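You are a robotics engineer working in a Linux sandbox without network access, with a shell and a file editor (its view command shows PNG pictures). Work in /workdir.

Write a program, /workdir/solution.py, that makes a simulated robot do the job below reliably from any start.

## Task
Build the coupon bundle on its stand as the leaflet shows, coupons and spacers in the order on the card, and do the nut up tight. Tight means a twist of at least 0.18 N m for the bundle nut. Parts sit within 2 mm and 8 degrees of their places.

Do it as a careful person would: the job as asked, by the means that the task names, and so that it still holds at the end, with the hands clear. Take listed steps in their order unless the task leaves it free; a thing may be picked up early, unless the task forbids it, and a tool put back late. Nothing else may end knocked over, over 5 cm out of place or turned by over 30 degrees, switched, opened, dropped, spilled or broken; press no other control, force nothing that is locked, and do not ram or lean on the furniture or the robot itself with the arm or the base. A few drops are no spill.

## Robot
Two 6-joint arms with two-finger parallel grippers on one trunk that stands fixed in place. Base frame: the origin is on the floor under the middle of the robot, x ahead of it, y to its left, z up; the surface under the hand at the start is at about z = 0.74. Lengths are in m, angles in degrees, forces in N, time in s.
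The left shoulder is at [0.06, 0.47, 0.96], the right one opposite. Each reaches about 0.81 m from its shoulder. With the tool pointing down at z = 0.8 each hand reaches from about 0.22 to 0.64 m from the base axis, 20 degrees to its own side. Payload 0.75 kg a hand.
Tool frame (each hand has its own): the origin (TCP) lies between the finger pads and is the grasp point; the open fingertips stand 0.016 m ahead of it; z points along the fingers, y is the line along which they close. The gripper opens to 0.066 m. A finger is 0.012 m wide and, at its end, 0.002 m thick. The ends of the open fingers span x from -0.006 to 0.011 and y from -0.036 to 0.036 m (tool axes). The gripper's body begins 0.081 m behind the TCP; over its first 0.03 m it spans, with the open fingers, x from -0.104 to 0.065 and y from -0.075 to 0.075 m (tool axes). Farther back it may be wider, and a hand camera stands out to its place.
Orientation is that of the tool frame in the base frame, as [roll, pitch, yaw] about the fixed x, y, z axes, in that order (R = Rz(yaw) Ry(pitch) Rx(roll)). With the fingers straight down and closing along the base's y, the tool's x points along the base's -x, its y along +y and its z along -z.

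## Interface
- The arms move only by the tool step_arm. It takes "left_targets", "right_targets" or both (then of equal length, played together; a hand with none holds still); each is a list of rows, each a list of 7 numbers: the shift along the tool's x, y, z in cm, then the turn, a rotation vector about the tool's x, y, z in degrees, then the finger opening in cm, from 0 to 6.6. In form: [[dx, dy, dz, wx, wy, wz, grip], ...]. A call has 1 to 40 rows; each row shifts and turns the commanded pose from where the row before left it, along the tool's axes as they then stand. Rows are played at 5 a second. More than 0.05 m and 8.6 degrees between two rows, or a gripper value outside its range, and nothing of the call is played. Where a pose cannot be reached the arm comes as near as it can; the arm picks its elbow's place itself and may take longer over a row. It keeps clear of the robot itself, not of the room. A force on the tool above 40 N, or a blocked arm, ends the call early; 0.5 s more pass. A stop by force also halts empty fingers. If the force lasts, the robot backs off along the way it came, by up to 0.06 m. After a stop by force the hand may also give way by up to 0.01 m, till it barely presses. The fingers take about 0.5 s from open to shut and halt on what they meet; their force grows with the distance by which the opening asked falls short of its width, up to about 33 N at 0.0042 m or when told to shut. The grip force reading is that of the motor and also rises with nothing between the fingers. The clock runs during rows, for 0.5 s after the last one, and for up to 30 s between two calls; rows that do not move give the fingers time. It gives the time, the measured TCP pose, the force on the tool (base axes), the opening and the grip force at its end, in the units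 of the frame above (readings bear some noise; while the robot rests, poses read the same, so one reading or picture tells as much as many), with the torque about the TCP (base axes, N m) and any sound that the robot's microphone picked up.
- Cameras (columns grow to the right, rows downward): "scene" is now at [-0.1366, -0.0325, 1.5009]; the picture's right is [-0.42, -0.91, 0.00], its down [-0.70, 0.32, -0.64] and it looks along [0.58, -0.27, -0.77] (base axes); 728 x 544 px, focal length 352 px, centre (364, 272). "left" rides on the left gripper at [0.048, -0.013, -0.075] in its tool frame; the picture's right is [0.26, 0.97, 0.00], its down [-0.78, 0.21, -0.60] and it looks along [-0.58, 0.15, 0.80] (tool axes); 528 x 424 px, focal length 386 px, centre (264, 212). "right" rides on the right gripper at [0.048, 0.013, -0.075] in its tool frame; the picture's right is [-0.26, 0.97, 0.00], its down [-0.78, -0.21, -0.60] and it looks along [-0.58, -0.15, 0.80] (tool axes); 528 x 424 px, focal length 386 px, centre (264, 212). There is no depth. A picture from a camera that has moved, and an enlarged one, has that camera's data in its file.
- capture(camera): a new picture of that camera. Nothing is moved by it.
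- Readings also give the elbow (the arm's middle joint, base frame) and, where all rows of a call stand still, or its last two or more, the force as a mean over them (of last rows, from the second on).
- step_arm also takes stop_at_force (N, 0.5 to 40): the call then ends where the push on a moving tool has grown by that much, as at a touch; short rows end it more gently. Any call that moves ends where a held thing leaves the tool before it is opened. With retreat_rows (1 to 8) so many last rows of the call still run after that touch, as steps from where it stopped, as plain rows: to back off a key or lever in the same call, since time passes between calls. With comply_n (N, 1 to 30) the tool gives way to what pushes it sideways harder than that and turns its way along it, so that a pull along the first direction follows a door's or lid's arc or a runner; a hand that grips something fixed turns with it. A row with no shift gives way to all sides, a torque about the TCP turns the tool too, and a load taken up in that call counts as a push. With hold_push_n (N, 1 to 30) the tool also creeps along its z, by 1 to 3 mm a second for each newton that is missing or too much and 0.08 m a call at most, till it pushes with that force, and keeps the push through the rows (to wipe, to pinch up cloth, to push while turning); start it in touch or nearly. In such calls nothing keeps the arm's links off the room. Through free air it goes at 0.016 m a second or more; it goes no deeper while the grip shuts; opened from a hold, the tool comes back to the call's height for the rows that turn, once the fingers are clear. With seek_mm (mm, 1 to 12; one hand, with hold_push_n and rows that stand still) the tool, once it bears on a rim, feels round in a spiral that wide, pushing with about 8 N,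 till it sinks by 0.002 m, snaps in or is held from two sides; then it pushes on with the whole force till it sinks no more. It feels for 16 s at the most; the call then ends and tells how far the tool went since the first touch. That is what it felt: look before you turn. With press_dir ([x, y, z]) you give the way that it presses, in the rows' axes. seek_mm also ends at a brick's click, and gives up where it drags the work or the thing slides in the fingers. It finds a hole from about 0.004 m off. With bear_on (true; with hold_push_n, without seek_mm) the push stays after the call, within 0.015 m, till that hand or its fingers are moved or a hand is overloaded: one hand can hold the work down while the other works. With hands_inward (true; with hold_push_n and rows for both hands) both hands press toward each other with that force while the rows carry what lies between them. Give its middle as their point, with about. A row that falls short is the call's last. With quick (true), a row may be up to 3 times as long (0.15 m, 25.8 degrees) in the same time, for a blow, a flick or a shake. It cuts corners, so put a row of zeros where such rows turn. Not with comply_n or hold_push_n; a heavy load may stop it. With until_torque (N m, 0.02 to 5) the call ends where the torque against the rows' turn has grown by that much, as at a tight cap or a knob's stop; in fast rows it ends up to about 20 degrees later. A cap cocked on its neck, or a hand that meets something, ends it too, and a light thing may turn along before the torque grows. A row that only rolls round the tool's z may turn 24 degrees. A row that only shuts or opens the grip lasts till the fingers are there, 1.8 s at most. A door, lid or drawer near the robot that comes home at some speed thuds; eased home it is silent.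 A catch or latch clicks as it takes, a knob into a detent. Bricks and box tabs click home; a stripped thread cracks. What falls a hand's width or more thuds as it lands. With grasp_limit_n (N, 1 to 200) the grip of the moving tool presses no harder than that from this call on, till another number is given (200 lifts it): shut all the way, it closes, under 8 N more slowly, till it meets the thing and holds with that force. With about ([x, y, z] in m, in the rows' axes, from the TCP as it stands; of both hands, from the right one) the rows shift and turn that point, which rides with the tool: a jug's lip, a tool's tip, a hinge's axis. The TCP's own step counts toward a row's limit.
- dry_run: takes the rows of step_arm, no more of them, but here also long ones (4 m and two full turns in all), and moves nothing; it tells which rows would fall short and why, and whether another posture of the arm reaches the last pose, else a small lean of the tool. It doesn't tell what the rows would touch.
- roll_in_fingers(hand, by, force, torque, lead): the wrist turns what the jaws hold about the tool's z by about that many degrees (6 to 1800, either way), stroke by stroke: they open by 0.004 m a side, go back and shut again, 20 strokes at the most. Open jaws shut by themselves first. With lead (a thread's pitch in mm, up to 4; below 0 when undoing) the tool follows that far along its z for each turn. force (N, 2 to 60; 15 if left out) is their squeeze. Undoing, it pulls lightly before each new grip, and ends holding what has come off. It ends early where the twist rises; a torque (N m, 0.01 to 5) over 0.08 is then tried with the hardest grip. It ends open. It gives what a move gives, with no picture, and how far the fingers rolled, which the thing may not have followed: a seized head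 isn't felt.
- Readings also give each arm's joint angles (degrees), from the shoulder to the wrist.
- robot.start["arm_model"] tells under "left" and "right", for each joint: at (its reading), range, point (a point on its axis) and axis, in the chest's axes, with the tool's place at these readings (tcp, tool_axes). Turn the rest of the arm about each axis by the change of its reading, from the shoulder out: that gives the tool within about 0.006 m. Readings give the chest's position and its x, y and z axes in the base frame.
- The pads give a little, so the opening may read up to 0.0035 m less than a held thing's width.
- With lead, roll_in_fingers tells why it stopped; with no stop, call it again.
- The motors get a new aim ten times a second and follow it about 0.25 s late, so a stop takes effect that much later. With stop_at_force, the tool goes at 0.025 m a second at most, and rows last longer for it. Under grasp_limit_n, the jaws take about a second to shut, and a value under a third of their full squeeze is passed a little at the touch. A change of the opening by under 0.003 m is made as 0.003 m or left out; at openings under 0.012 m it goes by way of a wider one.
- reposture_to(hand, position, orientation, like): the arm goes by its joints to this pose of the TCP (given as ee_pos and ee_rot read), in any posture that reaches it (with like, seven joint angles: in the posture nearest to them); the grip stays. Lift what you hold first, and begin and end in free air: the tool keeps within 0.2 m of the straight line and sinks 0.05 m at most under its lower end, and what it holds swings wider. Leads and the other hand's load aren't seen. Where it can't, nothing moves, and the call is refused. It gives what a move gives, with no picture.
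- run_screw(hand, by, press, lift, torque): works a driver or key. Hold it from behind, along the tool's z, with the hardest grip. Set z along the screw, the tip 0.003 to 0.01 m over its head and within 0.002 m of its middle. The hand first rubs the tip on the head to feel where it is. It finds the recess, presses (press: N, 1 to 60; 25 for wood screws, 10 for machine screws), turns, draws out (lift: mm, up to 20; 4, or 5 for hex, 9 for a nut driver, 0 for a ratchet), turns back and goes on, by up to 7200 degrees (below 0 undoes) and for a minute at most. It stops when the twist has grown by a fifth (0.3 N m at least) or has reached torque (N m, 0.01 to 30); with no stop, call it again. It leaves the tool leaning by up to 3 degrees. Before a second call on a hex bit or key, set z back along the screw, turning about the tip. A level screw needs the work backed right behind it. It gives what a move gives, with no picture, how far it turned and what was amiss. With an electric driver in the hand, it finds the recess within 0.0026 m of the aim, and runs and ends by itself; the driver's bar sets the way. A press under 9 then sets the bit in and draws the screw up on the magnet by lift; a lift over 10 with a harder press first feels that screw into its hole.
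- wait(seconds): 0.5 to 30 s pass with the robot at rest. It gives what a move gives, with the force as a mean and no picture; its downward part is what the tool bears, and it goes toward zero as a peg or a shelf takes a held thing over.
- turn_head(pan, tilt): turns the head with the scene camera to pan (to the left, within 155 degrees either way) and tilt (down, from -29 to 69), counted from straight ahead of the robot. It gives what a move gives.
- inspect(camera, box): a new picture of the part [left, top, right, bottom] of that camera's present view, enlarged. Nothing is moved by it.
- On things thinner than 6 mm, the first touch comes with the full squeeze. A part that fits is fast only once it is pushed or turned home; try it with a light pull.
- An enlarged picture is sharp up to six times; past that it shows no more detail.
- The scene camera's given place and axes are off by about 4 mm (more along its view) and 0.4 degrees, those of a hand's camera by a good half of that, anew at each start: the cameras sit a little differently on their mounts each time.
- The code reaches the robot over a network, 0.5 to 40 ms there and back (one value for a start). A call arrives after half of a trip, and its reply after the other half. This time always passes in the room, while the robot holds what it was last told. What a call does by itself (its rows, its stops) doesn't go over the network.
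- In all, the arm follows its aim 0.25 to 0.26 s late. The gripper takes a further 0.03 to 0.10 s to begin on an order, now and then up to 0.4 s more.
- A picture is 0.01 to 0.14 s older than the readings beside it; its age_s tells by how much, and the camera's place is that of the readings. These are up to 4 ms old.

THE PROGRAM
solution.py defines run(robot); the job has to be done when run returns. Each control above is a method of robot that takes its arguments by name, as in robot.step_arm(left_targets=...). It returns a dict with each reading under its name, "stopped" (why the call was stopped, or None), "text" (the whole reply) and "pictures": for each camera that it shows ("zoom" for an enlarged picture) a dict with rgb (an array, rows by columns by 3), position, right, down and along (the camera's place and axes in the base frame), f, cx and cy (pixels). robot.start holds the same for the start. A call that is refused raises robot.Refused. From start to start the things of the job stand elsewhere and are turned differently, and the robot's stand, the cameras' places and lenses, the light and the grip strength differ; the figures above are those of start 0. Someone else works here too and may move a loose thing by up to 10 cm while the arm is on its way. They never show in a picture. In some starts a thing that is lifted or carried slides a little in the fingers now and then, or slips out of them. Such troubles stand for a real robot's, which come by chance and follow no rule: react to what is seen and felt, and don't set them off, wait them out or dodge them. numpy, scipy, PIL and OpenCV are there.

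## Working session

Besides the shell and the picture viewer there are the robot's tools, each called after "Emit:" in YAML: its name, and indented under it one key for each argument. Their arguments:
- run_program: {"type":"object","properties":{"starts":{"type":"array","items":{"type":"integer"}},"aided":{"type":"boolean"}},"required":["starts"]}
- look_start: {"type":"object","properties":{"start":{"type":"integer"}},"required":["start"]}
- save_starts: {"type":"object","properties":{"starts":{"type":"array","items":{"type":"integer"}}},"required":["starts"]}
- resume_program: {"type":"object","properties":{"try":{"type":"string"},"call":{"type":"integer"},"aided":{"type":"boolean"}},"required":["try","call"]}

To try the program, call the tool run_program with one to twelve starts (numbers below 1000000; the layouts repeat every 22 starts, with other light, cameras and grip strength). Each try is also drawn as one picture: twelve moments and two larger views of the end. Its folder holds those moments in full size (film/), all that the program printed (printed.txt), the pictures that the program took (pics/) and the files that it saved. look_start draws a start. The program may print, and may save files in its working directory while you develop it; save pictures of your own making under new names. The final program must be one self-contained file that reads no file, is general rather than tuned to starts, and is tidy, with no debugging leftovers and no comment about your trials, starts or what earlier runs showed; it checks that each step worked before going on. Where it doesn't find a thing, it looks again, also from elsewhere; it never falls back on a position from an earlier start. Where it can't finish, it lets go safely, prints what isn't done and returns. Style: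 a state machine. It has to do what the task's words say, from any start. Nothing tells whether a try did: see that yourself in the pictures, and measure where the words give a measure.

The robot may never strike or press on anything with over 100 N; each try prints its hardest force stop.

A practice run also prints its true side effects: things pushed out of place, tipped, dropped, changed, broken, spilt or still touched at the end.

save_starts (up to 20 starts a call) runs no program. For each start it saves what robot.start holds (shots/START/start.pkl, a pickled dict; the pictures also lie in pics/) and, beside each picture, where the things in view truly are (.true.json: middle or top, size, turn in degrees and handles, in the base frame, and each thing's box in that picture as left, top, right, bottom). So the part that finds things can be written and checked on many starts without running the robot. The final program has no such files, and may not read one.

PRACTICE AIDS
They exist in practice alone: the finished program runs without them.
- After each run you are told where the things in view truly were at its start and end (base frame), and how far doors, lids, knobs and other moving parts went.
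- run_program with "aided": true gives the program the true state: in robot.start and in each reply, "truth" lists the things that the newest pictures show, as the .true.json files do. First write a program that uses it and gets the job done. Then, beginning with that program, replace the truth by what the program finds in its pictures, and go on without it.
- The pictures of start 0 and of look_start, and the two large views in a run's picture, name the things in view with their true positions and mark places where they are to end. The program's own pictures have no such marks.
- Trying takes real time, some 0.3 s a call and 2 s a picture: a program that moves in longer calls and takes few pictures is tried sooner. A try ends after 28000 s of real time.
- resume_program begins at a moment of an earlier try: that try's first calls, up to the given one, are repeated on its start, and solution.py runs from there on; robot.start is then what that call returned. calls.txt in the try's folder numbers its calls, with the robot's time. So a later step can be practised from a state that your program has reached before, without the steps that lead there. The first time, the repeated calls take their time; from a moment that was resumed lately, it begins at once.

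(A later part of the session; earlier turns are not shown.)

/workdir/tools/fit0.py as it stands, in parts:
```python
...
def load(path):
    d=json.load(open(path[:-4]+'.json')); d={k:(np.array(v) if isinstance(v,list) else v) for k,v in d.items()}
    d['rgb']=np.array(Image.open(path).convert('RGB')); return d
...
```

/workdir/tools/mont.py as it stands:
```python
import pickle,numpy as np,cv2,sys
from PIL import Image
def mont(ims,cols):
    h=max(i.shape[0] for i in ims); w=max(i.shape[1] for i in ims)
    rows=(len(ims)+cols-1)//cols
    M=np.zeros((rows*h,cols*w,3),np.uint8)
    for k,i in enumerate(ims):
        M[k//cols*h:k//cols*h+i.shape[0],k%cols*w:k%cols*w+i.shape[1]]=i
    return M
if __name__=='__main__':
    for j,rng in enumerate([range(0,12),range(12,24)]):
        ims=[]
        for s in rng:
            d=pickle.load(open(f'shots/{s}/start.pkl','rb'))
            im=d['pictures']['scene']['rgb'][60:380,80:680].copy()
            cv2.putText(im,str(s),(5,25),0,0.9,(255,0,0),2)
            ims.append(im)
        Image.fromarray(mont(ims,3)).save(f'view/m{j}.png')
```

```bash
cd /workdir; sed -n 1,300p src/h_job.py
```

```text
# ---------------------------------------------------------------- the job

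SEEN = 0.5
STAND_MASS, PART_MASS = 0.64, 0.017
MOST_SETBACKS = 8
THREAD_START, PITCH = 107 * MM, 1 * MM   # the height at which the nut meets the thread, and its advance in a turn
STROKE, NUT_OPENING = 300, 36 * MM
SNUG, TIGHT = 0.15, 0.29                 # N m beyond the twist of the freely running nut; the task asks for 0.18


class Job:
    """A state machine: each state is a method that returns the next one, or raises a Setback."""

    def __init__(self, robot):
        self.link = Link(robot)
        self.arms = [Arm(self.link, side) for side in ('left', 'right')]
        self.layout = Layout()
        self.planner = Planner(self.arms, self.layout)
        self.order = None
        self.bias = np.zeros(2)       # from where the head's camera shows things to where the hands find them
        self.stand_shown = None       # where the head's camera shows the stand, till it is moved
        self.places = []              # all places at which the stand has stood
        self.ready = False            # whether the stand is between the arms and both have seen it there
        self.part = self.grasp = None
        self.held = None              # the pose in the tool of what was gripped, till it is let go
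        self.missed = []              # places at which a hand did not find a part
        self.nut_height = None        # how high the nut is, once it is on the stud
        self.free_twists = [0.05]     # what the wrist reads while the nut runs freely
        self.tight = False
        self.setbacks, self.attempts = [], 0

    def run(self):
        state = self.prepare
        while state:
            try:
                state = state()
            except Setback as setback:
                self.setbacks.append(setback)
                self.planner.whim = len(self.setbacks) - 1
                state = self.recover if len(self.setbacks) <= MOST_SETBACKS else self.give_up

    @property
    def arm(self):
        return self.grasp.arm

    @property
    def wanted(self):
        return (self.order + ['nut'])[len(self.layout.stack)]

    @property
    def may_stay(self):
        """Whether the stand can stay where it is. With parts on it, it is carried only as a last resort, with the nut never."""
        x, y, _ = self.layout.stand[:3, 3]
        well_placed = 0.235 < x < 0.35 and abs(y) < 0.075 and abs(wrap(yaw_of(self.layout.stand) + 90)) < 12
        if is_askew(self.places[-1]):
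            return False
        return well_placed or self.nut_height is not None or bool(self.layout.stack) and len(self.setbacks) < 4

    # ------------------------------------------------ moving

    def park(self, but=None):
        for arm in self.arms:
            if arm is not but and apart(arm.pose, arm.rest) > 0.05:
                arm.opening = WIDE
                arm.travel(arm.rest, self.layout.obstacles(), speed=0.22)

    def above(self, height):
        """The tool's pose that holds the part on the stud's axis, at a height over the stand's underside."""
        return self.layout.stand @ shift(0, 0, height) @ inv(self.held)

    def held_height(self):
        return (self.arm.pose @ self.held)[2, 3] - self.layout.stand[2, 3]

    def withdraw(self, arm):
        """Takes a hand straight up, if it is near the stud till it is over that."""
        tool, height = arm.pose, TABLE + 0.06
        if self.layout.stand is not None and apart(tool, self.layout.stand) < 0.1:
            height = TABLE + STAND.height + 0.04
        if tool[2, 3] < height:
            arm.line(arm.within_reach(shift(0, 0, height - tool[2, 3]) @ tool), 0.07, free=False)

    def let_go(self, opening):
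        self.held = None
        self.arm.lead.load = 0.0
        self.arm.set_fingers(opening)
        self.withdraw(self.arm)

    def put_down(self, tool):
        """Sets the held part down with the tool at a pose, or as near above it as the table allows."""
        arm, part = self.arm, self.part
        corners = np.vstack([gripper(round(arm.width / MM)).corners, apply(self.held, part.shape.corners)])
        tool = shift(0, 0, max(TABLE - apply(tool, corners)[:, 2].min(), 0) + 0.5 * MM) @ tool
        arm.travel(arm.within_reach(shift(0, 0, 0.02) @ tool), self.layout.obstacles(), (part.shape, self.held))
        arm.line(tool, 0.03)
        arm.settle(tool, (5 * MM, 1.5 * MM), tries=1)
        part.pose, part.examined = upright(*(tool @ self.held)[:3, 3], yaw_of(tool @ self.held)), False
        self.layout.parts.append(part)
        self.part = None
        self.let_go(self.grasp.opening)

    def carry_stand(self, goal):
        """Swings the raised stand to a place and sets it down."""
        arm, tool = self.arm, goal @ inv(self.held)
        arm.trace(arm.arc(arm.pose, arm.raised(tool, CARRY_HEIGHT)), 0.09)
        arm.line(shift(0, 0, 0.008) @ tool, 0.04)
        arm.line(shift(0, 0, -2 * MM) @ tool, 0.015)
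        arm.lead.load = 0.0
        arm.line(tool, 0.02, free=False)
        self.layout.stand = upright(*(arm.pose @ self.held)[:2, 3], TABLE, yaw_of(arm.pose @ self.held))
        self.places.append(self.layout.stand)
        self.stand_shown, self.ready = None, False
        self.let_go(self.grasp.opening)
        arm.set_fingers(WIDE)

    def pass_sleeve(self, height):
        """Lowers the held part to a height, if it can. Where the sleeve's top edge catches it, it tries again a little aside."""
        arm, outward = self.arm, turn('z', self.arm.bearing(self.layout.stand))
        for attempt, aim in enumerate(((-0.5, 0, 0), (-1.5, 0, 0), (-0.8, 1.2, 0), (-0.8, -1.2, 0), (0.8, 0, 0))):
            aside = shift(apply(outward, aim) * MM)
            if attempt:
                arm.line(aside @ self.above(SLEEVE + 4 * MM), 0.025, free=False)
            arm.line(aside @ self.above(height), 0.025, free=False)
            if self.held_height() < height + 3.3 * MM:
                return True
        arm.line(self.above(SLEEVE + MM), 0.025, free=False)
        return False

    def nut_tool(self, yaw):
        """The tool's pose round the nut on the stud, with the fingertips clear of the guide rods."""
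        return upright(*self.layout.stand[:2, 3], TABLE + self.nut_height + 6 * MM, yaw) @ DOWN @ shift(0, 0, -16 * MM)

    def grip_nut(self, wrist_angle):
        """Takes a fresh hold of the nut on the stud, with the wrist turned back to an angle."""
        arm, stand = self.arm, self.layout.stand
        arm.set_fingers(NUT_OPENING)
        arm.settle(self.nut_tool(yaw_of(arm.pose @ DOWN)), (2.5 * MM, 2 * MM), tries=2)
        arm.roll(wrist_angle - arm.wrist_angle)
        nut = stand @ shift(0, 0, self.nut_height)
        view = arm.look(surroundings(NUT, nut, 9 * MM))
        fit = locate(view, NUT, [nut], 8 * MM, (5, 5, 0.5, 1, 1, 1))
        if fit.score < 0.4:
            raise Setback('the nut is not between the fingers')
        top = apply(fit.pose, NUT.height * UP)
        self.layout.stand = upright(*view.at_height(view.pixels(top), TABLE + self.nut_height + NUT.height)[:2], stand[2, 3], yaw_of(stand))
        arm.settle(self.nut_tool(yaw_of(arm.pose @ DOWN)), (1.2 * MM, 1.5 * MM))
        arm.set_fingers(0)
        if not 22 * MM < arm.width < 27 * MM:
            raise Setback('the nut was missed')

    # ------------------------------------------------ looking

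    def correct_bias(self):
        if self.stand_shown is not None:
            offset = self.layout.stand[:2, 3] - self.stand_shown - self.bias
            self.bias += offset
            self.layout.slide(offset)

    def viewpoints(self, arm, target, height, ways):
        """Brings a hand's camera to look at a point from each of some (yaw, lean) in turn."""
        self.park(but=arm)
        for yaw, lean in ways:
            goal = viewpoint(target, arm.bearing(shift(target)) + yaw, lean, height)
            if strain(arm, [goal]) < np.inf and self.layout.has_room(goal, WIDE, 0.02, None):
                arm.opening = WIDE
                arm.travel(goal, self.layout.obstacles())
                yield goal

    def find_stand(self, view, shape, doubt):
        """Fits the stand, allowing for a doubt of some millimetres in its place."""
        guess = self.layout.stand
        if doubt <= 8:
            return locate(view, shape, [guess], doubt * MM, (10, 10, 3, 1, 1, 5))
        steps = (-doubt / 7, 0, doubt / 7)
        guesses = [guess @ shift(0, 0, 2 * z * MM) @ turn('xyz', (a, b, c)) for a, b, c, z in itertools.product(steps, repeat=4)]
        return locate(view, shape, guesses, doubt * MM, (10, 10, 10, 3, 3, 5), 6)

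    def sight_stand(self, arm, count):
        """Looks at the stand from several sides, which also shows how the arm's joints are off."""
        layout, seen = self.layout, 0
        ways = ((0, 10), (65, 10), (110, 0), (-65, 10), (0, 30), (-110, 0), (30, 22), (-30, 22), (0, 20), (20, 36), (-20, 36))
        for _ in self.viewpoints(arm, layout.stand[:3, 3] + 0.06 * UP, 0.11, ways):
            doubt = (28, 16, 10)[min(seen, 2)]
            fit = self.find_stand(arm.look(surroundings(STAND, layout.stand, doubt * MM)), layout.bundle, doubt)
            if fit.score > SEEN:
                arm.sightings.append((arm.joints - arm.offsets, inv(arm.pose) @ fit.pose, len(self.places) - 1))
                layout.stand = calibrate_joints(self.arms, self.places)
                seen += 1
            if seen == count:
                break
        if seen < 2:
            raise Setback('the stand is not where it was seen')
        self.correct_bias()

    def find_part(self):
        """Fits the chosen part, first as lying level, then as leaning on something or lying on its side."""
        part, shape, radius = self.part, self.part.shape, (16 + 6 * self.misses(self.part)) * MM
        view = self.arm.look(surroundings(shape, part.pose, radius + MM), [(self.layout.bundle, self.layout.stand)])
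        level = [upright(*part.pose[:2, 3], TABLE + height, yaw_of(part.pose)) for height in (0, BOARD.height if part.round else RIBS)]
        fit = locate(view, shape, [part.pose] if part.examined else level, radius, (10, 10, 3, 1.5, 1.5, 5), 4)
        if (fit.score < 0.62 or shape is NUT and self.setbacks) and not part.examined:
            tilts, middle = ((20, 40, 60, 90), TABLE + shape.radius) if part.round else ((10, 22), TABLE + RIBS)
            tilted = [upright(*part.pose[:2, 3], middle, yaw_of(part.pose) + way) @ turn('x', tilt) @ turn('z', -way) @ shift(0, 0, -shape.height / 2)
                      for tilt in tilts for way in range(0, 360, 20 if part.round else 45)]
            tilted += [frame @ shift(0, 0, shape.height) @ turn('x', 180) for frame in level] * (shape is NUT)
            other = locate(view, shape, tilted, radius, (10, 10, 4, 12, 12, 8), 8)
            fit = other if other.score > fit.score + 0.08 and other.support > fit.support else fit
        if fit.score < 0.45 or apply(fit.pose, shape.corners)[:, 2].min() < TABLE - 6 * MM:
            self.missed.append(part.pose.copy())
            raise Setback(f'the {part.name} is not where it was seen')
        if tilt_of(fit.pose) < 6:
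            return upright(*fit.pose[:3, 3], yaw_of(fit.pose))
        return fit.pose @ turn('z', part.round * np.degrees(np.arctan2(-fit.pose[2, 0], fit.pose[2, 1])))

    def find_board(self):
        """Measures where the board's edge runs if the part is close to it."""
        for shape, frame in self.layout.trays:
            if shape is BOARD and np.abs((np.abs(apply(inv(frame), self.part.pose[:3, 3])) - shape.corners.max(0))[:2].max()) < 0.025:
                fit = locate(self.arm.look(), shape, [frame], 8 * MM, (5, 5, 1, 0.5, 0.5, 2))
                if fit.score > SEEN:
                    frame[:] = fit.pose

    def find_held(self):
        """Measures how the part lies in the fingers."""
        arm, shape = self.arm, self.part.shape
        view = arm.look(surroundings(shape, arm.pose @ self.held, 7 * MM)).within(arm.pose)
        swings = [shift(self.held[:3, 3]) @ turn('y', angle) @ pose(self.held[:3, :3]) for angle in (0, -10, 10)]
        fit = locate(view, shape, swings, 6 * MM, (3, 0.4, 3, 1.5, 6, 1.5))
        if fit.score < 0.4:
            raise Setback(f'the {self.part.name} is not seen in the fingers')
        self.held = fit.pose

    def find_on_stud(self, shape, heights):
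        """The height at which a part is on the stud, looked for near some heights, or None."""
        arm, layout = self.arm, self.layout
        yaw = wrap(yaw_of(arm.pose @ DOWN) - arm.bearing(layout.stand)).clip(-100, 100)
        target, ways = layout.stand[:3, 3] + (heights[0] + 0.01) * UP, [(yaw, 15), (yaw / 3, 25), (-yaw / 2, 10)]
        for _ in self.viewpoints(arm, target, 0.14 - heights[0] / 2, ways):
            view = arm.look(surroundings(STAND, layout.stand, 8 * MM))
            stand = self.find_stand(view, loaded_stand(layout.shapes + (shape,)), 8)
            if stand.score > 0.45:
                layout.stand = under_tip(stand.pose)
            view.blockers.append((Shape(STAND.solids[1:], 2), stand.pose))
            fit = locate(view, shape, [stand.pose @ shift(0, 0, height) for height in heights], 2 * MM, (1, 1, 2, 2, 2, 4))
            eye, found = apply(inv(stand.pose), view.eye), inv(stand.pose) @ fit.pose
            ray = found[:3, 3] - eye
            nearest = eye - ray * (eye[:2] @ ray[:2]) / (ray[:2] @ ray[:2])
            if stand.score > 0.35 and fit.score > 0.45 and norm(nearest[:2]) < 1.8 * MM and norm(difference(found, np.eye(4))[3:]) < np.radians(8):
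                return nearest[2]
        return None

    def take_in(self, overview, bias):
        """Adds the parts that an overview shows and that are not known yet."""
        layout, back = self.layout, shift(*-bias, 0)
        for part in overview.parts([(shape, back @ frame) for shape, frame in layout.trays], (layout.bundle, back @ layout.stand)):
            part.pose[:2, 3] += bias
            known = [other for other in layout.parts if apart(other.pose, part.pose) < 0.015]
            if all(other.doubtful and not part.doubtful for other in known):
                layout.parts = [other for other in layout.parts if other not in known] + [part]

    def misses(self, part):
        return sum(apart(part.pose, place) < 0.02 for place in self.missed)

    def candidates(self):
        """The parts of the wanted kind, the surest first."""
        parts = [part for part in self.layout.parts if part.name == self.wanted and self.misses(part) < 3]
        return sorted(parts, key=lambda part: (self.misses(part), part.doubtful, apart(part.pose, self.layout.stand)))

    # ------------------------------------------------ states: getting ready

    def prepare(self):
        for arm in self.arms:
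            arm.calibrate_camera()
        return self.read_order

    def read_order(self):
        self.park()
        for pan, tilt in ((-5, 43), (20, 35), (-25, 35)):
            self.link.call('turn_head', pan=pan, tilt=tilt)
            whole = View(self.link.picture('scene'))
            for y in (0.22, 0.45, -0.1, -0.45):
                corners = [(0.75, y + side, z) for side in (-0.37, 0.37) for z in (TABLE, TABLE + 0.28)]
                self.order = read_card(View(self.link.picture('scene', window(whole, corners))))
                if self.order:
                    return self.survey
        raise Setback('the card cannot be read')

    def survey(self):
        """Finds everything on the table with the head's camera."""
        layout = self.layout
        self.park()
        self.link.call('turn_head', pan=-5 + 3 * (len(self.setbacks) % 3), tilt=43)
        whole = View(self.link.picture('scene'))
        tiles = [[(x + a, y + b, TABLE) for a in (-0.17, 0.17) for b in (-0.18, 0.18)] for x in (0.36, 0.65) for y in (0.36, 0.02, -0.32, -0.62)]
        overview = Overview([View(self.link.picture('scene', window(whole, tile))) for tile in tiles])
        expected = [] if layout.stand is None else [shift(*-self.bias, 0) @ set_down(layout.stand)]
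        fit = overview.stand(layout.bundle, expected, fallen=bool(expected) and not self.ready)
        if fit.score < 0.38:
            raise Setback('the stand is not found')
```

```bash
cd /workdir; sed -n 300,600p src/h_job.py
```

```text
            raise Setback('the stand is not found')
        self.stand_shown, stand = fit.pose[:2, 3], shift(*self.bias, 0) @ fit.pose
        if self.ready and apart(stand, layout.stand) < 0.012 and abs(wrap(yaw_of(stand) - yaw_of(layout.stand))) < 5:
            self.bias = layout.stand[:2, 3] - self.stand_shown
        else:
            layout.stand, self.ready = stand, False
            self.places.append(stand)
        layout.trays = [(shape, shift(*self.bias, 0) @ frame) for shape, frame in overview.trays()]
        layout.back, layout.parts = overview.back() + self.bias, []
        self.take_in(overview, self.bias)
        return self.choose if self.ready and self.may_stay else self.fetch_stand

    def fetch_stand(self):
        """Brings the stand to where both arms can work on it, or a stage nearer to there."""
        layout = self.layout
        if self.may_stay:
            return self.meet_stand
        self.part, self.grasp = None, self.planner.carrying()
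        if not self.grasp:
            raise Setback('there is no way to bring the stand between the arms')
        arm = self.arm
        self.sight_stand(arm, 3)
        tool = self.grasp.tool(layout.stand)
        arm.travel(arm.within_reach(self.grasp.outlook(layout.stand)), layout.obstacles())
        arm.opening = self.grasp.opening
        arm.line(tool @ shift(0, 0, -0.02))
        arm.line(tool)
        arm.settle(tool, (1.5 * MM, 2 * MM))
        arm.set_fingers(0)
        if not 2 * MM < arm.width < 8 * MM:
            raise Setback('the stud was missed')
        self.held, layout.stand = inv(arm.pose) @ layout.stand, set_down(layout.stand)
        arm.lead.load = STAND_MASS + PART_MASS * len(layout.stack)
        arm.line(arm.raised(self.grasp.tool(layout.stand), CARRY_HEIGHT), 0.04)
        if self.held_height() < 0.025:
            arm.line(arm.raised(arm.pose, CARRY_HEIGHT - self.held_height()), 0.04)
        if self.held_height() < 0.022:
            raise Setback('the stand cannot be lifted')
        self.carry_stand(self.grasp.goal)
        return self.fetch_stand

    def meet_stand(self):
        """Lets both arms see the stand at its work spot, the nearer one first."""
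        for arm in sorted(self.arms, key=lambda arm: apart(arm.pose, self.layout.stand)):
            self.sight_stand(arm, int(np.clip(7 - len(arm.sightings), 2, 5)))
        self.ready = True
        return self.survey if self.stand_shown is None else self.choose

    # ------------------------------------------------ states: one part

    def choose(self):
        if self.nut_height is not None:
            return self.check_nut
        for part in self.candidates():
            grasp, sure = self.planner.taking(part)
            if grasp:
                self.part, self.grasp, self.attempts = part, grasp, 0
                part.doubtful |= not sure
                return self.examine
        return self.look_around

    def look_around(self):
        """Searches the table with the hands' cameras, beginning round the stand."""
        if not self.setbacks:
            raise Setback(f'no {self.wanted} is found')
        layout, known = self.layout, self.candidates()
        stops = [(arm, layout.stand[:3, 3], yaw) for arm in self.arms for yaw in (0, 90, -90)]
        stops += [(self.arms[y < 0], np.array([x, y, TABLE]), 0) for y in (0.12, 0.35, -0.12, -0.35, -0.58) for x in (0.36, 0.58)]
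        for arm, target, yaw in stops:
            for _ in self.viewpoints(arm, target, 0.2, [(yaw, -10)]):
                self.take_in(Overview([arm.look()]), np.zeros(2))
                if any(part not in known and not part.doubtful for part in self.candidates()):
                    return self.choose
        if len(self.candidates()) > len(known):
            return self.choose
        raise Setback(f'no {self.wanted} is found within reach')

    def examine(self):
        """Looks at the chosen part from close by, and plans anew if it lies otherwise than thought."""
        part, arm = self.part, self.arm
        self.park(but=arm)
        arm.opening = WIDE
        arm.travel(self.grasp.outlook(part.pose), self.layout.obstacles())
        found = self.find_part()
        change = difference(found, part.pose)
        self.layout.slide(change[:2], found[:2, 3])
        otherwise = part.doubtful or abs(change[2]) > 3 * MM or norm(change[3:]) > np.radians(8)
        first, part.pose, part.examined = not part.examined, found, True
        if first and otherwise:
            self.find_board()
            return self.choose
        return self.pick

    def pick(self):
        part, grasp, arm = self.part, self.grasp, self.arm
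        tool = grasp.tool(part.pose)
        span = np.ptp(apply(inv(grasp.grip), part.shape.corners)[:, 1])
        arm.opening = grasp.opening
        arm.line(shift(0, 0, 0.016) @ tool)
        arm.settle(shift(0, 0, 0.016) @ tool, (1.5 * MM, 4 * MM))
        arm.line(tool, 0.04)
        arm.settle(tool, (1.8 * MM, MM), tries=2)
        if not arm.settle(tool, (4 * MM, 4 * MM), tries=2):
            raise Setback(f'the hand does not get down to the {part.name}')
        arm.set_fingers(span - 8 * MM)
        if abs(arm.width - span + 1.5 * MM) > 3 * MM:
            raise Setback(f'the {part.name} was missed')
        self.held = inv(grasp.grip)
        self.held[[0, 2], 3] = (inv(arm.pose) @ part.pose @ grasp.twin)[[0, 2], 3]
        self.layout.parts.remove(part)
        self.withdraw(arm)
        return self.align if grasp.goal is None else self.relay

    def relay(self):
        """Puts the part down where it can be taken the right way."""
        self.find_held()
        self.put_down(self.grasp.goal @ inv(self.held))
        return self.choose

    def align(self):
        """Measures the part in the fingers and the stud below it."""
        arm, layout, part = self.arm, self.layout, self.part
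        self.withdraw(arm)
        arm.travel(stud_outlook(layout.stand, self.above(STAND.height)), layout.obstacles(), (part.shape, self.held))
        self.find_held()
        for doubt in (8, 20):
            upper = [layout.stand[:3, 3] + (x, y, z) for x, y in circle(40 + doubt, 0, count=8)[:, :2] for z in (0.07, 0.12)]
            fit = self.find_stand(arm.look(np.array(upper), [(part.shape, arm.pose @ self.held)]), layout.bundle, doubt)
            if fit.score > 0.45:
                layout.stand = under_tip(fit.pose)
                return self.thread
        raise Setback('the stand is not where it was seen')

    def thread(self):
        """Brings the part's hole over the stud's tip and lowers it."""
        arm, hover = self.arm, self.above(STAND.height + 4 * MM)
        arm.line(shift(0, 0, 6 * MM) @ hover, 0.05)
        arm.line(hover, 0.03)
        arm.settle(hover, (0.8 * MM, 2 * MM), self.held[:3, 3])
        arm.line(self.above(STAND.height - 7 * MM), 0.02, free=False)
        if self.held_height() < STAND.height - 3.5 * MM:
            return self.start_nut if self.part.shape is NUT else self.lower
        self.attempts += 1
        if self.attempts > 3:
            raise Setback(f'the {self.part.name} does not go on the stud')
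        return self.align

    def lower(self):
        """Takes the part down the stud as far as there is room for the hand, and lets go."""
        arm, layout = self.arm, self.layout
        opening = min(arm.width + 9 * MM, WIDE)
        lowest, hand = STAND.height - 8 * MM, gripper(round(opening / MM))
        while lowest > layout.stack_height + 3 * MM and clearance(hand, self.above(lowest - MM), layout.obstacles()) > 2 * MM:
            lowest -= MM
        if self.pass_sleeve(max(lowest, SLEEVE - 6 * MM)) and lowest < SLEEVE - 6 * MM:
            arm.line(self.above(lowest), 0.04, free=False)
        self.let_go(opening)
        self.attempts = 0
        return self.check

    def check(self):
        """Looks whether the part lies on top of the stack."""
        layout, part = self.layout, self.part
        height = self.find_on_stud(part.shape, [layout.stack_height])
        if height is not None and abs(height - layout.stack_height) < 3 * MM:
            layout.stack.append(part)
            self.part, self.setbacks, self.planner.whim = None, [], 0.0
            return self.choose
        self.attempts += 1
        if self.attempts > 2:
            raise Setback(f'the {part.name} is not in its place on the stand')
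        return self.nudge

    def nudge(self):
        """Rubs a part that may hang on the sleeve's top edge off it, with a fingertip on each side of the stud."""
        arm, layout, shape = self.arm, self.layout, self.part.shape
        opening = (11 if self.part.round else 30) * MM
        tool = layout.stand @ self.grasp.grip
        tips = apply(tool, gripper(round(opening / MM)).corners)[:, 2].min() - layout.stand[2, 3]
        hover, low = (shift(0, 0, height - tips) @ tool for height in (STAND.height + 8 * MM, SLEEVE + shape.height - 3.5 * MM))
        arm.travel(hover, layout.obstacles())
        arm.set_fingers(opening)
        arm.settle(hover, (MM, 2 * MM))
        arm.line(low, 0.02, free=False)
        arm.trace([shift(point) @ low for point in np.tile(circle(1.5, 0, count=8), (2, 1))] + [low], 0.006, free=False)
        self.let_go(opening + 6 * MM)
        return self.check

    # ------------------------------------------------ states: the nut

    def start_nut(self):
        """Lowers the nut till it rests on the thread."""
        self.arm.line(self.above(THREAD_START - MM), 0.015, free=False)
        self.part = self.held = None
        self.nut_height, self.attempts = THREAD_START, 0
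        return self.run_down

    def run_down(self):
        """One stroke of the wrist. A light push keeps the stand from turning along."""
        arm = self.arm
        self.attempts += 1
        if self.attempts > 13:
            raise Setback('the nut does not come down')
        self.grip_nut(-STROKE / 2)
        arm.press(0.5)
        runs_free = arm.roll(STROKE, 60, until_torque=SNUG)
        self.free_twists += [arm.twist] * runs_free
        arm.press(0)
        self.nut_height = max(self.nut_height - PITCH * STROKE / 360, self.layout.stack_height)
        return self.run_down if runs_free else self.tighten

    def tighten(self):
        """Turns the nut on in small steps till the wrist feels enough twist, pushing harder if the stand turns along."""
        arm, free_twist = self.arm, np.median(self.free_twists)
        for push in (0.5, 0.7, 0.9):
            self.grip_nut(-60)
            arm.press(push)
            twists, lowest = [0.0], arm.pose[2, 3] - 2.5 * MM
            while not self.tight and len(twists) < 20 and arm.pose[2, 3] > lowest:
                arm.roll(4)
                twists.append(arm.twist - free_twist)
                self.tight = min(twists[-2:]) > TIGHT and arm.pose[2, 3] > lowest
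            arm.press(0)
            if self.tight:
                self.let_go(NUT_OPENING)
                return self.check_nut
            if max(twists) < SNUG:
                break
        return self.run_down

    def check_nut(self):
        """Looks how far down the stud the nut is, and goes back to it unless it is seated and tight."""
        layout, seat = self.layout, self.layout.stack_height
        height = self.nut_height = self.find_on_stud(NUT, np.arange(seat, THREAD_START + 2 * MM, 2 * MM))
        if height is None:
            self.part, self.tight = None, False
            raise Setback('the nut is not on the stud')
        if self.tight and height < seat + 2.5 * MM:
            return self.park
        self.tight, self.attempts = False, 0
        tool = self.nut_tool(self.arm.bearing(layout.stand))
        self.arm.travel(shift(0, 0, 0.03) @ tool, layout.obstacles())
        self.arm.line(tool, 0.04)
        return self.run_down

    # ------------------------------------------------ states: trouble

    def free_hands(self):
        """Puts back what a hand still holds and gets it clear. Tells whether a part was lost from it."""
        gripped = self.held is not None
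        if self.grasp and self.arm.lead.load < 0:
            self.arm.press(0)
        if gripped and self.arm.width > self.arm.opening + 2.5 * MM:
            if self.part:
                self.withdraw(self.arm)
                self.put_down(self.grasp.tool(self.part.pose))
            else:
                self.carry_stand(self.layout.stand)
            return False
        if self.grasp and self.arm.opening < WIDE:
            self.let_go(min(self.arm.width + 16 * MM, WIDE))
        for arm in self.arms:
            self.withdraw(arm)
        return gripped and self.part is not None

    def recover(self):
        if self.free_hands() and apart(self.arm.pose, self.layout.stand) < 0.05:
            self.attempts = 0
            return self.check_nut if self.part.shape is NUT else self.check
        self.part = None
        return self.survey if self.order else self.read_order

    def give_up(self):
        for step in (self.free_hands, lambda: self.grasp and self.let_go(WIDE), self.park):
            with contextlib.suppress(Setback):
                step()
        missing = (self.order or [])[len(self.layout.stack):]
        print(f'Not done: {self.setbacks[-1]}. Not on the stand: {", ".join(missing) or "-"}. The nut is not known to be tight.')


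def run(robot):
    Job(robot).run()
```

```bash
cd /workdir; for f in build record resume stop1 ed replay t_take pics; do echo "=== $f"; cat tools/$f.py; done; diff <(cat src_bak_030/f_arm.py) src/f_arm.py; ls runs/030_start87; ls shots | head -30; ls pics | head
```

```text
=== build
import sys,glob
src=''.join(open(f).read() for f in sorted(glob.glob('/workdir/src/[a-y]_*.py')))
for extra in sys.argv[1:]: src+='\n\n'+open(f'/workdir/tools/{extra}.py').read()
compile(src,'solution.py','exec'); open('/workdir/solution.py','w').write(src); print(len(src.splitlines()),'lines')
=== record
import pickle, traceback, time, sys, io, base64, zlib
np.set_printoptions(suppress=True, linewidth=200, precision=2)
SHAPES={k:v for k,v in list(globals().items()) if isinstance(v,Shape)}
NAMES={id(v):k for k,v in SHAPES.items()}
class Recorder:
    def __init__(s, robot): s.r=robot; s.start=robot.start; s.Refused=robot.Refused; s.log=[]; s.t=robot.start.get('time',0); s.pics=0
    def __getattr__(s, name):
        def call(**kw):
            try: r=getattr(s.r,name)(**kw)
            except s.r.Refused as e:
                s.log.append((name,kw,str(e))); raise
            s.t=r.get('time',s.t); s.pics+=len(r.get('pictures',{}))
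            s.log.append((name,kw,{**r,'pictures':{c:{k:v for k,v in p.items() if k!='rgb'} for c,p in r.get('pictures',{}).items()}})); return r
        return call
def _solid(c,b): return Solid(c,bore=b/MM)
class Dump(pickle.Pickler):
    def reducer_override(s,o):
        if isinstance(o,Shape): return Shape,(o.solids,o.spacing/MM,o.rims,o.holes)
        if isinstance(o,Solid): return _solid,(o.corners,o.bore)
        return NotImplemented
    def persistent_id(s,o):
        if o is _solid: return 'class _solid'
        if id(o) in NAMES: return NAMES[id(o)]
        if isinstance(o,Recorder): return 'robot'
        if isinstance(o,type) and globals().get(o.__name__) is o and o.__name__ in OURS: return 'class '+o.__name__
        if isinstance(o,np.ndarray) and o.ndim==3 and o.shape[0]>200: return 'image'
class Load(pickle.Unpickler):
    def persistent_load(s,k): return REC[0] if k=='robot' else globals()[k[6:]] if k.startswith('class ') else SHAPES.get(k)
OURS=('Arm','Link','Lead','Chain','View','Layout','Planner','Thing','Grasp','Setback','Shape','Solid')
REC=[None]; NOTES=[]; CHECK=[]; FITS=[]; RESUME=None
def note(*w): NOTES.append(f'{REC[0].t:6.1f} #{len(REC[0].log)} '+' '.join(str(x) for x in w))
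mmdeg=lambda d:(np.asarray(d)*np.repeat([1000,57.3],3)).round(1)
_locate=locate
def locate(view,shape,guesses,*a,**k):
    f=_locate(view,shape,guesses,*a,**k); fr=sys._getframe(1); by=fr.f_code.co_name+'<'+fr.f_back.f_code.co_name
    g=min(guesses,key=lambda g:norm(mmdeg(difference(f.pose,g))))
    if 'self' in fr.f_locals and not isinstance(fr.f_locals['self'],Overview):
        note('   fit',by,NAMES.get(id(shape),'bundle'),round(f.score,2),f.count,mmdeg(difference(f.pose,g)))
        FITS.append(dict(t=REC[0].t,call=len(REC[0].log),by=by,shape=shape,guesses=guesses[:1] if len(guesses)>4 else guesses,args=a,pose=f.pose,score=f.score,camera=view.camera,blockers=list(view.blockers)))
    return f
_settle=Arm.settle
def settle(s,goal,tol,point=(0,0,0),tries=5):
    n=len(REC[0].log); ok=_settle(s,goal,tol,point,tries); note('   settle',s.side,ok,len(REC[0].log)-n,((apply(s.pose,point)-apply(goal,point))*1000).round(1)); return ok
Arm.settle=settle
_fingers=Arm.set_fingers
def set_fingers(s,o):
    _fingers(s,o)
    if abs(s.width-s.opening)>.002: note('   fingers',s.side,round(o*1000,1),round(s.width*1000,1))
Arm.set_fingers=set_fingers
_hh=Job.held_height
def held_height(s):
    h=_hh(s); note('   height',mmdeg(difference(s.arm.pose@s.held,s.layout.stand))); return h
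Job.held_height=held_height
_roll=Arm.roll
def roll(s,d,*a,**k):
    ok=_roll(s,d,*a,**k)
    if s.opening==0: note('   roll',round(d),ok,'j6',s.wrist_angle,'F',s.reading('contact_force'),'Mz',s.reading('moment')[2],'w',s.width)
    return ok
Arm.roll=roll
def watch(name):
    f=getattr(Job,name)
    def state(s):
        try:
            b=io.BytesIO(); Dump(b).dump({k:v for k,v in s.__dict__.items() if k!='prepare'}); CHECK.append((len(REC[0].log),name,b.getvalue()))
        except Exception as e: note('nodump',repr(e))
        extra=''
        if name in('examine',): g=s.grasp; extra=f'{s.part.name} {g.arm.side} {s.part.pose[:3,3].round(3).tolist()} lean {-np.degrees(np.arcsin(g.grip[2,0])):.0f} cost {g.cost:.1f} '+('relay' if g.goal is not None else '')
        note(name,extra)
        try: r=f(s)
        except Setback as e: note('SETBACK',e); print(f'{REC[0].t:.0f} {name}: {str(e)[:110]}'); raise
        if name=='survey': note('   ',len(s.layout.parts),'parts',[p.name for p in s.layout.parts if p.doubtful],'stand',s.layout.stand[:2,3].round(3).tolist(),round(yaw_of(s.layout.stand)),'bias',s.bias*1000)
        if name in('fetch_stand','meet_stand'): note('   stand',s.layout.stand[:2,3].round(3).tolist(),round(yaw_of(s.layout.stand)),*[np.degrees(a.offsets).round(1) for a in s.arms])
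        return r
    setattr(Job,name,state)
_names=list(Job.__dict__)
for _n in _names[_names.index('prepare'):]:
    if callable(Job.__dict__[_n]) and _n not in('free_hands',) and Job.__dict__[_n].__code__.co_argcount==1: watch(_n)
def run(robot):
    REC[0]=rec=Recorder(robot); t0=time.process_time(); t1=time.time(); job=None
    try:
        if RESUME:
            job=Job.__new__(Job); job.__dict__.update(Load(io.BytesIO(zlib.decompress(base64.b64decode(RESUME[1])))).load()); job.prepare=getattr(job,RESUME[0])
            for k,v in EXTRA.items(): job.__dict__.setdefault(k,v)
        else: job=Job(rec)
        job.run()
    except Exception: print(traceback.format_exc()[-900:])
    print('stack',job and len(job.layout.stack),'cpu',round(time.process_time()-t0),'wall',round(time.time()-t1))
    open('notes.txt','w').write('\n'.join(NOTES)+'\n')
    pickle.dump((rec.start,rec.log),open('rec.pkl','wb')); pickle.dump(CHECK,open('check.pkl','wb'))
    with open('fits.pkl','wb') as f: Dump(f).dump(FITS)
EXTRA=dict(nut_height=None,tight=False,free_twists=[0.05])
=== resume
"""resume.py RUN state [nth] [newstate]: embeds a checkpoint"""
import sys,pickle,zlib,base64
C=pickle.load(open(f'/workdir/runs/{sys.argv[1]}/check.pkl','rb')); c=[c for c in C if c[1]==sys.argv[2]][int(sys.argv[3]) if len(sys.argv)>3 else -1]
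open('/workdir/tools/_resume.py','w').write(f'RESUME=({sys.argv[4] if len(sys.argv)>4 else c[1]!r},{base64.b64encode(zlib.compress(c[2])).decode()!r})\n'); print('call',c[0])
=== stop1
_choose=Job.choose; _N=[]
def choose(s):
    _N.append(len(s.layout.stack))
    if _N[-1]>=STOP or len(s.setbacks)>3: return None
    return _choose(s)
Job.choose=choose
=== ed
def sub(f,a,b):
    f='/workdir/src/'+f if '/' not in f else f
    s=open(f).read(); assert s.count(a)==1,(f,a,s.count(a)); open(f,'w').write(s.replace(a,b))
def between(f,a,b,new):
    f='/workdir/src/'+f if '/' not in f else f
    s=open(f).read(); assert s.count(a)==1,(f,a,s.count(a)); i=s.index(a); j=s.index(b,i+1) if b else len(s); open(f,'w').write(s[:i]+new+s[j:])
=== replay
"""replay.py RUN t0 t1 [filter] : draws the fits of a try"""
exec(open('/workdir/tools/rec.py').read().split("if __name__")[0])
import io
SHAPES={k:v for k,v in list(globals().items()) if isinstance(v,Shape)}
def _solid(c,b): return Solid(c,bore=b/MM)
class Load(pickle.Unpickler):
    def persistent_load(s,k): return None if k=='robot' else globals()[k[6:]] if k.startswith('class ') else SHAPES.get(k)
def view_of(f):
    p=f['pic']; return View({**p,'rgb':np.array(Image.open(p['file']).convert('RGB'))},f['camera'],f['blockers'])
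def old_fits(run):
    class End(BaseException): pass
    start,log=loadrec(run)
    class Replay:
        class Refused(Exception): pass
        i=0;t=0
        def __getattr__(s,name):
            def call(**kw):
                if s.i>=len(log): raise End
                n,k,r=log[s.i]; s.i+=1
                if n!=name: raise End
                s.t=r.get('time',s.t)
                return {**r,'pictures':{c:{**p,'rgb':np.array(Image.open(p['file']).convert('RGB'))} for c,p in r['pictures'].items()}}
            return call
    G={'__name__':'sol'}; exec(open(f'/workdir/runs/{run}/solution.py').read().split('import pickle, traceback')[0],G); rp=Replay(); rp.start=start; F=[]; old=G['locate']
    names={id(v):k for k,v in G.items() if isinstance(v,G['Shape'])}
    conv=lambda o:SHAPES[names[id(o)]] if id(o) in names else Shape([Solid(s.corners,bore=s.bore/MM) for s in o.solids],o.spacing/MM,o.rims,o.holes)
    def locate(view,shape,guesses,*a,**k):
        f=old(view,shape,guesses,*a,**k); fr=sys._getframe(1)
        if not isinstance(fr.f_locals.get('self'),G['Overview']): F.append(dict(t=rp.t,call=rp.i,shape=conv(shape),guesses=guesses[:1],pose=f.pose,score=f.score,camera=view.camera,blockers=[(conv(s),p) for s,p in view.blockers],by=fr.f_code.co_name+'<'+fr.f_back.f_code.co_name,args=a))
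        return f
    G['locate']=locate
    try: G['Job'](rp).run()
    except BaseException as e: pass
    return F
def fits_of(run):
    try: F=Load(open(f'/workdir/runs/{run}/fits.pkl','rb')).load()
    except Exception: F=old_fits(run)
    start,log=loadrec(run)
    for f in F: f['pic']=list(log[f['call']-1][2]['pictures'].values())[0]; f['run']=run
    return F
if __name__=='__main__' and sys.argv[0].endswith('replay.py'):
    key=sys.argv[4] if len(sys.argv)>4 else ''
    F=[f for f in fits_of(sys.argv[1]) if float(sys.argv[2])<=f['t']<=float(sys.argv[3]) and any(k in f['by'] for k in key.split(','))][:20]
    sc=0.75 if len(F)>9 else 1
    show([overlay(v:=view_of(f),[(f['shape'],f['pose'])],sc*528/v.size[0],f"{f['t']} {f['by']} {f['score']:.2f}") for f in F],4 if len(F)>9 else min(3,len(F)))
=== t_take
"""t_take.py RUN nth : plans at a checkpoint of choose"""
exec(open('/workdir/tools/replay.py').read().split("if __name__=='__main__' and sys.argv[0].endswith('replay")[0])
def job_at(run,call,name):
    start,log=pickle.load(open(f'/workdir/runs/{run}/rec.pkl','rb'))
    c,n,blob=[c for c in pickle.load(open(f'/workdir/runs/{run}/check.pkl','rb')) if c[1]==name and c[0]>=call][0]
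    j=Job.__new__(Job); j.__dict__.update(Load(io.BytesIO(blob)).load()); return j
def tell(j,p):
    t=time.time(); g,sure=j.planner.taking(p)
    if not g: print(p.name,p.pose[:3,3],'NONE',round(time.time()-t,1)); return
    tool=g.tool(p.pose); print(p.name,p.pose[:3,3],'tilt',round(tilt_of(p.pose)),g.arm.side,sure,'lean',round(np.degrees(np.arctan2(g.grip[1,2],-g.grip[2,2]))),'tool tilt',round(180-tilt_of(tool)),'cost',round(g.cost,1),*(() if g.goal is None else ('goal',g.goal[:3,3],round(tilt_of(g.goal)),'tool',round(180-tilt_of(g.goal@g.grip)))),round(time.time()-t,1),'s')
if sys.argv[0].endswith('t_take.py'):
    j=job_at(sys.argv[1],int(sys.argv[2]),'look_around')
    for p in j.candidates():
        if p.round and tilt_of(p.pose)>6: p.pose=p.pose@turn('z',np.degrees(np.arctan2(-p.pose[2,0],p.pose[2,1])))
        tell(j,p)
    p=j.candidates()[0]; c=apply(p.pose,(0,0,.004))
    for yaw in range(0,180,30):
        p.pose=upright(*c[:2],TABLE+.0075,yaw)@turn('x',90)@shift(0,0,-.004); tell(j,p)
    p.shape=NUT
    for yaw in range(0,360,90):
        p.pose=upright(*c[:2],TABLE+.013,yaw)@turn('x',90)@shift(0,0,-.007); tell(j,p)
    p.pose=upright(*c[:2],TABLE+.014,0)@turn('x',180); tell(j,p)
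=== pics
"""pics.py RUN call... : shows the pictures of these calls"""
exec(open('/workdir/tools/rec.py').read().split("if __name__")[0])
start,log=loadrec(sys.argv[1]); ims=[]
for c in sys.argv[2:]:
    for p in log[int(c)-1][2]['pictures'].values():
        im=np.array(Image.open(p['file']).convert('RGB')); im=(255*(im/255.)**0.8).astype(np.uint8); im=cv2.resize(im,(528,424)).copy(); cv2.putText(im,c,(3,12),0,.42,(255,255,0)); ims.append(im)
show(ims,min(3,len(ims)))
180c180
<         """Goes to a pose over whatever is in the way, with the held (shape, pose in the tool) if any."""
---
>         """Goes to a pose over whatever is in the way. A held (shape, pose in the tool) is carried low and slowly."""
186c186
<         shares = np.linspace(0, 1, int(max(apart(goal, start) / 0.03, np.abs(last - first).max() / 0.2)) + 2)
---
>         stride, rise = (0.015, 0.015) if load else (0.03, 0.01)
188,190c188,191
<         for share in shares:
<             rotation = self.chain.forward(first + share * (last - first))[0][:3, :3]
<             frame = pose(rotation, start[:3, 3] + share * (goal - start)[:3, 3])
---
>         for share in np.linspace(0, 1, int(max(apart(goal, start) / stride, np.abs(last - first).max() / 0.2)) + 2):
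>             frame = pose(self.chain.forward(first + share * (last - first))[0][:3, :3], start[:3, 3] + share * (goal - start)[:3, 3])
>             if load and share < 1:
>                 frame[2, 3] += TABLE + 0.025 - min(apply(frame @ held, shape.corners)[:, 2].min() for shape, held in bodies)
192c193
<                 frame = shift(0, 0, 0.01) @ frame
---
>                 frame = shift(0, 0, 0.005) @ frame
194,196c195,197
<         heights = np.array([frame[2, 3] for frame in frames])
<         for before, after in itertools.combinations(range(len(frames)), 2):
<             heights[before:after + 1] = np.maximum(heights[before:after + 1], np.linspace(heights[before], heights[after], after + 1 - before))
---
>         heights, order = np.array([frame[2, 3] for frame in frames]), np.arange(len(frames))
>         heights[0] = max(heights[0], start[2, 3])
>         heights = (heights - rise * np.abs(order - order[:, None])).max(1)
198c199
<         self.trace(frames + [goal], speed)
---
>         self.trace(frames + [goal], speed / 2 if load else speed)
268c269,271
<     """Finds the joints' offsets with which all sightings show the stand upright and still at each of its places."""
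---
>     """Finds the joints' offsets with which all sightings show the stand still at each of its places, and upright unless it is askew."""
>     freedoms = np.array([np.ones(6) if is_askew(place) else [1, 1, 0, 0, 0, 1] for place in places])
> 
270c273
<         return [moved(place, np.array([x, y, 0, 0, 0, yaw])) for place, (x, y, yaw) in zip(places, values[12:].reshape(-1, 3))]
---
>         return [moved(place, step) for place, step in zip(places, freedoms * values[12:].reshape(-1, 6))]
276c279
<         doubts = np.r_[np.tile(np.radians([0.6, 0.5, 1.0, 2.0, 3.0, 3.0]), 2), np.tile([0.015, 0.015, 0.1], len(places))]
---
>         doubts = np.r_[np.tile(np.radians([0.6, 0.5, 1.0, 2.0, 3.0, 3.0]), 2), np.tile(np.repeat([0.015, 0.1], 3), len(places))]
279c282
<     values = np.r_[arms[0].offsets, arms[1].offsets, np.zeros(3 * len(places))]
---
>     values = np.r_[arms[0].offsets, arms[1].offsets, np.zeros(6 * len(places))]
calls.txt
check.pkl
film.png
fits.pkl
notes.txt
printed.txt
rec.pkl
solution.py
0
1
10
11
12
13
14
15
16
17
18
19
2
20
21
22
23
3
4
5
6
7
8
9
```

```bash
cd /workdir; ls shots/0 shots/0/pics; python3 -c "
import json,glob
d=json.load(open(glob.glob('shots/0/pics/*scene*.true.json')[0]))
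for e in (d if isinstance(d,list) else d.get('things',d)): print(e)
" | cut -c1-260 | head -40; cat tools/rec.py; cat tools/dev.py
```

```text
shots/0:
pics
start.pkl

shots/0/pics:
000_left.json
000_left.png
000_left.true.json
000_right.json
000_right.png
000_right.true.json
000_scene.json
000_scene.png
000_scene.true.json
{'name': 'coupon stand', 'centre': [0.556, -0.143, 0.798], 'size': [0.084, 0.056, 0.116], 'yaw': -96.0, 'tilt': 0, 'foot_top_z': [0.74, 0.856], 'box': [282, 231, 316, 272]}
{'name': 'end plate', 'centre': [0.502, -0.029, 0.756], 'size': [0.058, 0.025, 0.004], 'yaw': -21.0, 'tilt': 0, 'foot_top_z': [0.754, 0.758], 'box': [258, 276, 270, 294]}
{'name': 'plastic spacer', 'centre': [0.528, -0.273, 0.744], 'size': [0.015, 0.015, 0.008], 'yaw': 36.0, 'tilt': 0, 'foot_top_z': [0.74, 0.748]}
{'name': 'copper coupon', 'centre': [0.441, 0.039, 0.756], 'size': [0.051, 0.025, 0.003], 'yaw': -20.0, 'tilt': 0, 'foot_top_z': [0.754, 0.757], 'box': [237, 302, 250, 320]}
{'name': 'brass spacer', 'centre': [0.599, -0.239, 0.744], 'size': [0.015, 0.015, 0.008], 'yaw': -172.0, 'tilt': 0, 'foot_top_z': [0.74, 0.748]}
{'name': 'bronze coupon', 'centre': [0.546, 0.095, 0.756], 'size': [0.051, 0.025, 0.003], 'yaw': -18.0, 'tilt': 0, 'foot_top_z': [0.754, 0.757], 'box': [208, 281, 221, 297]}
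{'name': 'brass spacer', 'centre': [0.344, -0.391, 0.75], 'size': [0.015, 0.015, 0.008], 'yaw': -78.0, 'tilt': 0, 'foot_top_z': [0.746, 0.754]}
{'name': 'brass coupon', 'centre': [0.456, 0.08, 0.756], 'size': [0.051, 0.025, 0.003], 'yaw': -21.0, 'tilt': 0, 'foot_top_z': [0.754, 0.757], 'box': [219, 304, 233, 322]}
{'name': 'blued steel coupon', 'centre': [0.517, 0.012, 0.756], 'size': [0.051, 0.025, 0.003], 'yaw': -19.0, 'tilt': 0, 'foot_top_z': [0.754, 0.757], 'box': [242, 278, 254, 295]}
{'name': 'cast iron coupon', 'centre': [0.426, -0.002, 0.756], 'size': [0.051, 0.025, 0.003], 'yaw': -22.0, 'tilt': 0, 'foot_top_z': [0.754, 0.757], 'box': [255, 301, 268, 319]}
{'name': 'steel spacer', 'centre': [0.6, -0.328, 0.744], 'size': [0.015, 0.015, 0.008], 'yaw': -131.0, 'tilt': 0, 'foot_top_z': [0.74, 0.748]}
{'name': 'aluminium coupon', 'centre': [0.531, 0.053, 0.756], 'size': [0.051, 0.025, 0.003], 'yaw': -20.0, 'tilt': 0, 'foot_top_z': [0.754, 0.757], 'box': [225, 280, 237, 296]}
{'name': 'plastic spacer', 'centre': [0.572, -0.434, 0.744], 'size': [0.015, 0.015, 0.008], 'yaw': 132.0, 'tilt': 0, 'foot_top_z': [0.74, 0.748]}
{'name': 'end plate', 'centre': [0.471, 0.122, 0.756], 'size': [0.058, 0.025, 0.004], 'yaw': -19.0, 'tilt': 0, 'foot_top_z': [0.754, 0.758], 'box': [201, 304, 216, 324]}
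{'name': 'bundle nut', 'centre': [0.529, -0.631, 0.747], 'size': [0.026, 0.026, 0.014], 'yaw': -117.0, 'tilt': 0, 'foot_top_z': [0.74, 0.754], 'box': [443, 214, 452, 222]}
{'name': 'spacer board', 'centre': [0.383, -0.333, 0.743], 'size': [0.18, 0.1, 0.006], 'yaw': -125.0, 'tilt': 0, 'foot_top_z': [0.74, 0.746], 'box': [349, 264, 419, 302]}
exec(open('/workdir/tools/dev.py').read())
def loadrec(run):
    start,log=pickle.load(open(f'/workdir/runs/{run}/rec.pkl','rb'))
    fs=iter([f for f in sorted(glob.glob(f'/workdir/runs/{run}/pics/*.png'),key=lambda f:int(os.path.basename(f).split('_')[0])) if not os.path.basename(f).startswith('000')])
    for name,kw,r in log:
        if isinstance(r,dict):
            for c,p in r['pictures'].items(): p['file']=next(fs)
    return start,log
if __name__=='__main__' and len(sys.argv)>3 and sys.argv[0].endswith('rec.py'):
    start,log=loadrec(sys.argv[1])
    for i,(name,kw,r) in enumerate(log):
        if isinstance(r,str): print(i,name,r); continue
        if 'time' in r and float(sys.argv[2])<=r['time']<=float(sys.argv[3]):
            h='left' if 'left_targets' in kw or kw.get('hand')=='left' else 'right'
            if h+'_ee_pos' in r: print(i+1,r['time'],name,h[0],len(kw.get(h+'_targets',[])),r[h+'_ee_pos'],r[h+'_ee_rot'],'F',r[h+'_contact_force'],'M',r[h+'_moment'],r[h+'_gripper_width'],r[h+'_grasp_force'],r['stopped'] or '',[l for l in r['text'].split('\n') if not l.startswith(('left_','right_','time','chest','head','truth'))] if len(sys.argv)>4 else '')
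            else: print(i+1,r['time'],name,[p['file'].split('/')[-1] for p in r['pictures'].values()])
import sys,glob,pickle,json,time,os
sys.path.insert(0,'/workdir/tools')
for f in sorted(glob.glob('/workdir/src/[a-y]_*.py')): exec(compile(open(f).read(),f,'exec'))
from mont import mont
from PIL import Image
np.set_printoptions(suppress=True,linewidth=200,precision=3)
def loadpic(path):
    d=json.load(open(path[:-4]+'.json')); d['rgb']=np.array(Image.open(path).convert('RGB')); return d
def runpics(run):
    log=[l for l in pickle.load(open(f'/workdir/runs/{run}/log.pkl','rb')) if l['pics']]
    fs=[f for f in sorted(glob.glob(f'/workdir/runs/{run}/pics/*.png')) if not os.path.basename(f).startswith('000')]
    assert len(fs)==len(log),(len(fs),len(log))
    for f,l in zip(fs,log): l['file']=f
    return log
def readpose(st,h): return pose(Rotation.from_euler('xyz',st[h+'_ee_rot'],degrees=True).as_matrix(),st[h+'_ee_pos'])
def overlay(view,items,scale=1,text='',crop=None,gamma=0.8):
    im=(255*(view.rgb/255.)**gamma).astype(np.uint8)
    im=cv2.resize(im,None,fx=scale,fy=scale,interpolation=cv2.INTER_CUBIC if scale>=1 else cv2.INTER_AREA).copy()
    for shape,fr in items:
        P,U,N=view.edges(shape,fr)
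        if len(U)==0: continue
        o,c=view.match(U,N,1.5)
        for u,k in zip(U,c*(abs(o)<0.8)):
            cv2.circle(im,tuple(np.round(((u+0.5)*scale-0.5)*16).astype(int)),12,(0,255,0) if k>0.5 else (255,0,0),-1,cv2.LINE_AA,4)
    if crop is not None:
        u,v,r=[int(c*scale) for c in crop]; im=cv2.copyMakeBorder(im,r,r,r,r,cv2.BORDER_CONSTANT)[max(v,0):max(v,0)+2*r,max(u,0):max(u,0)+2*r].copy()
    for i,t in enumerate(text.split('\n')): cv2.putText(im,t,(3,12+13*i),0,0.42,(255,255,0))
    return im
def show(ims,cols,name='a'): Image.fromarray(mont(ims,cols)).save(f'/workdir/view/{name}.png')
```

```bash
cd /workdir; cat > /tmp/a.py <<'E'
exec(open('/workdir/tools/dev.py').read())
ims=[]
for s in range(22):
    for c in ('left','right'):
        d=json.load(open(f'shots/{s}/pics/000_{c}.true.json'))
        L=d if isinstance(d,list) else d.get('things',d)
        for e in L:
            if 'rack' in e['name'] and 'box' in e: print(s,c,e)
E
python3 /tmp/a.py | cut -c1-220
```

```text
(no output)
```

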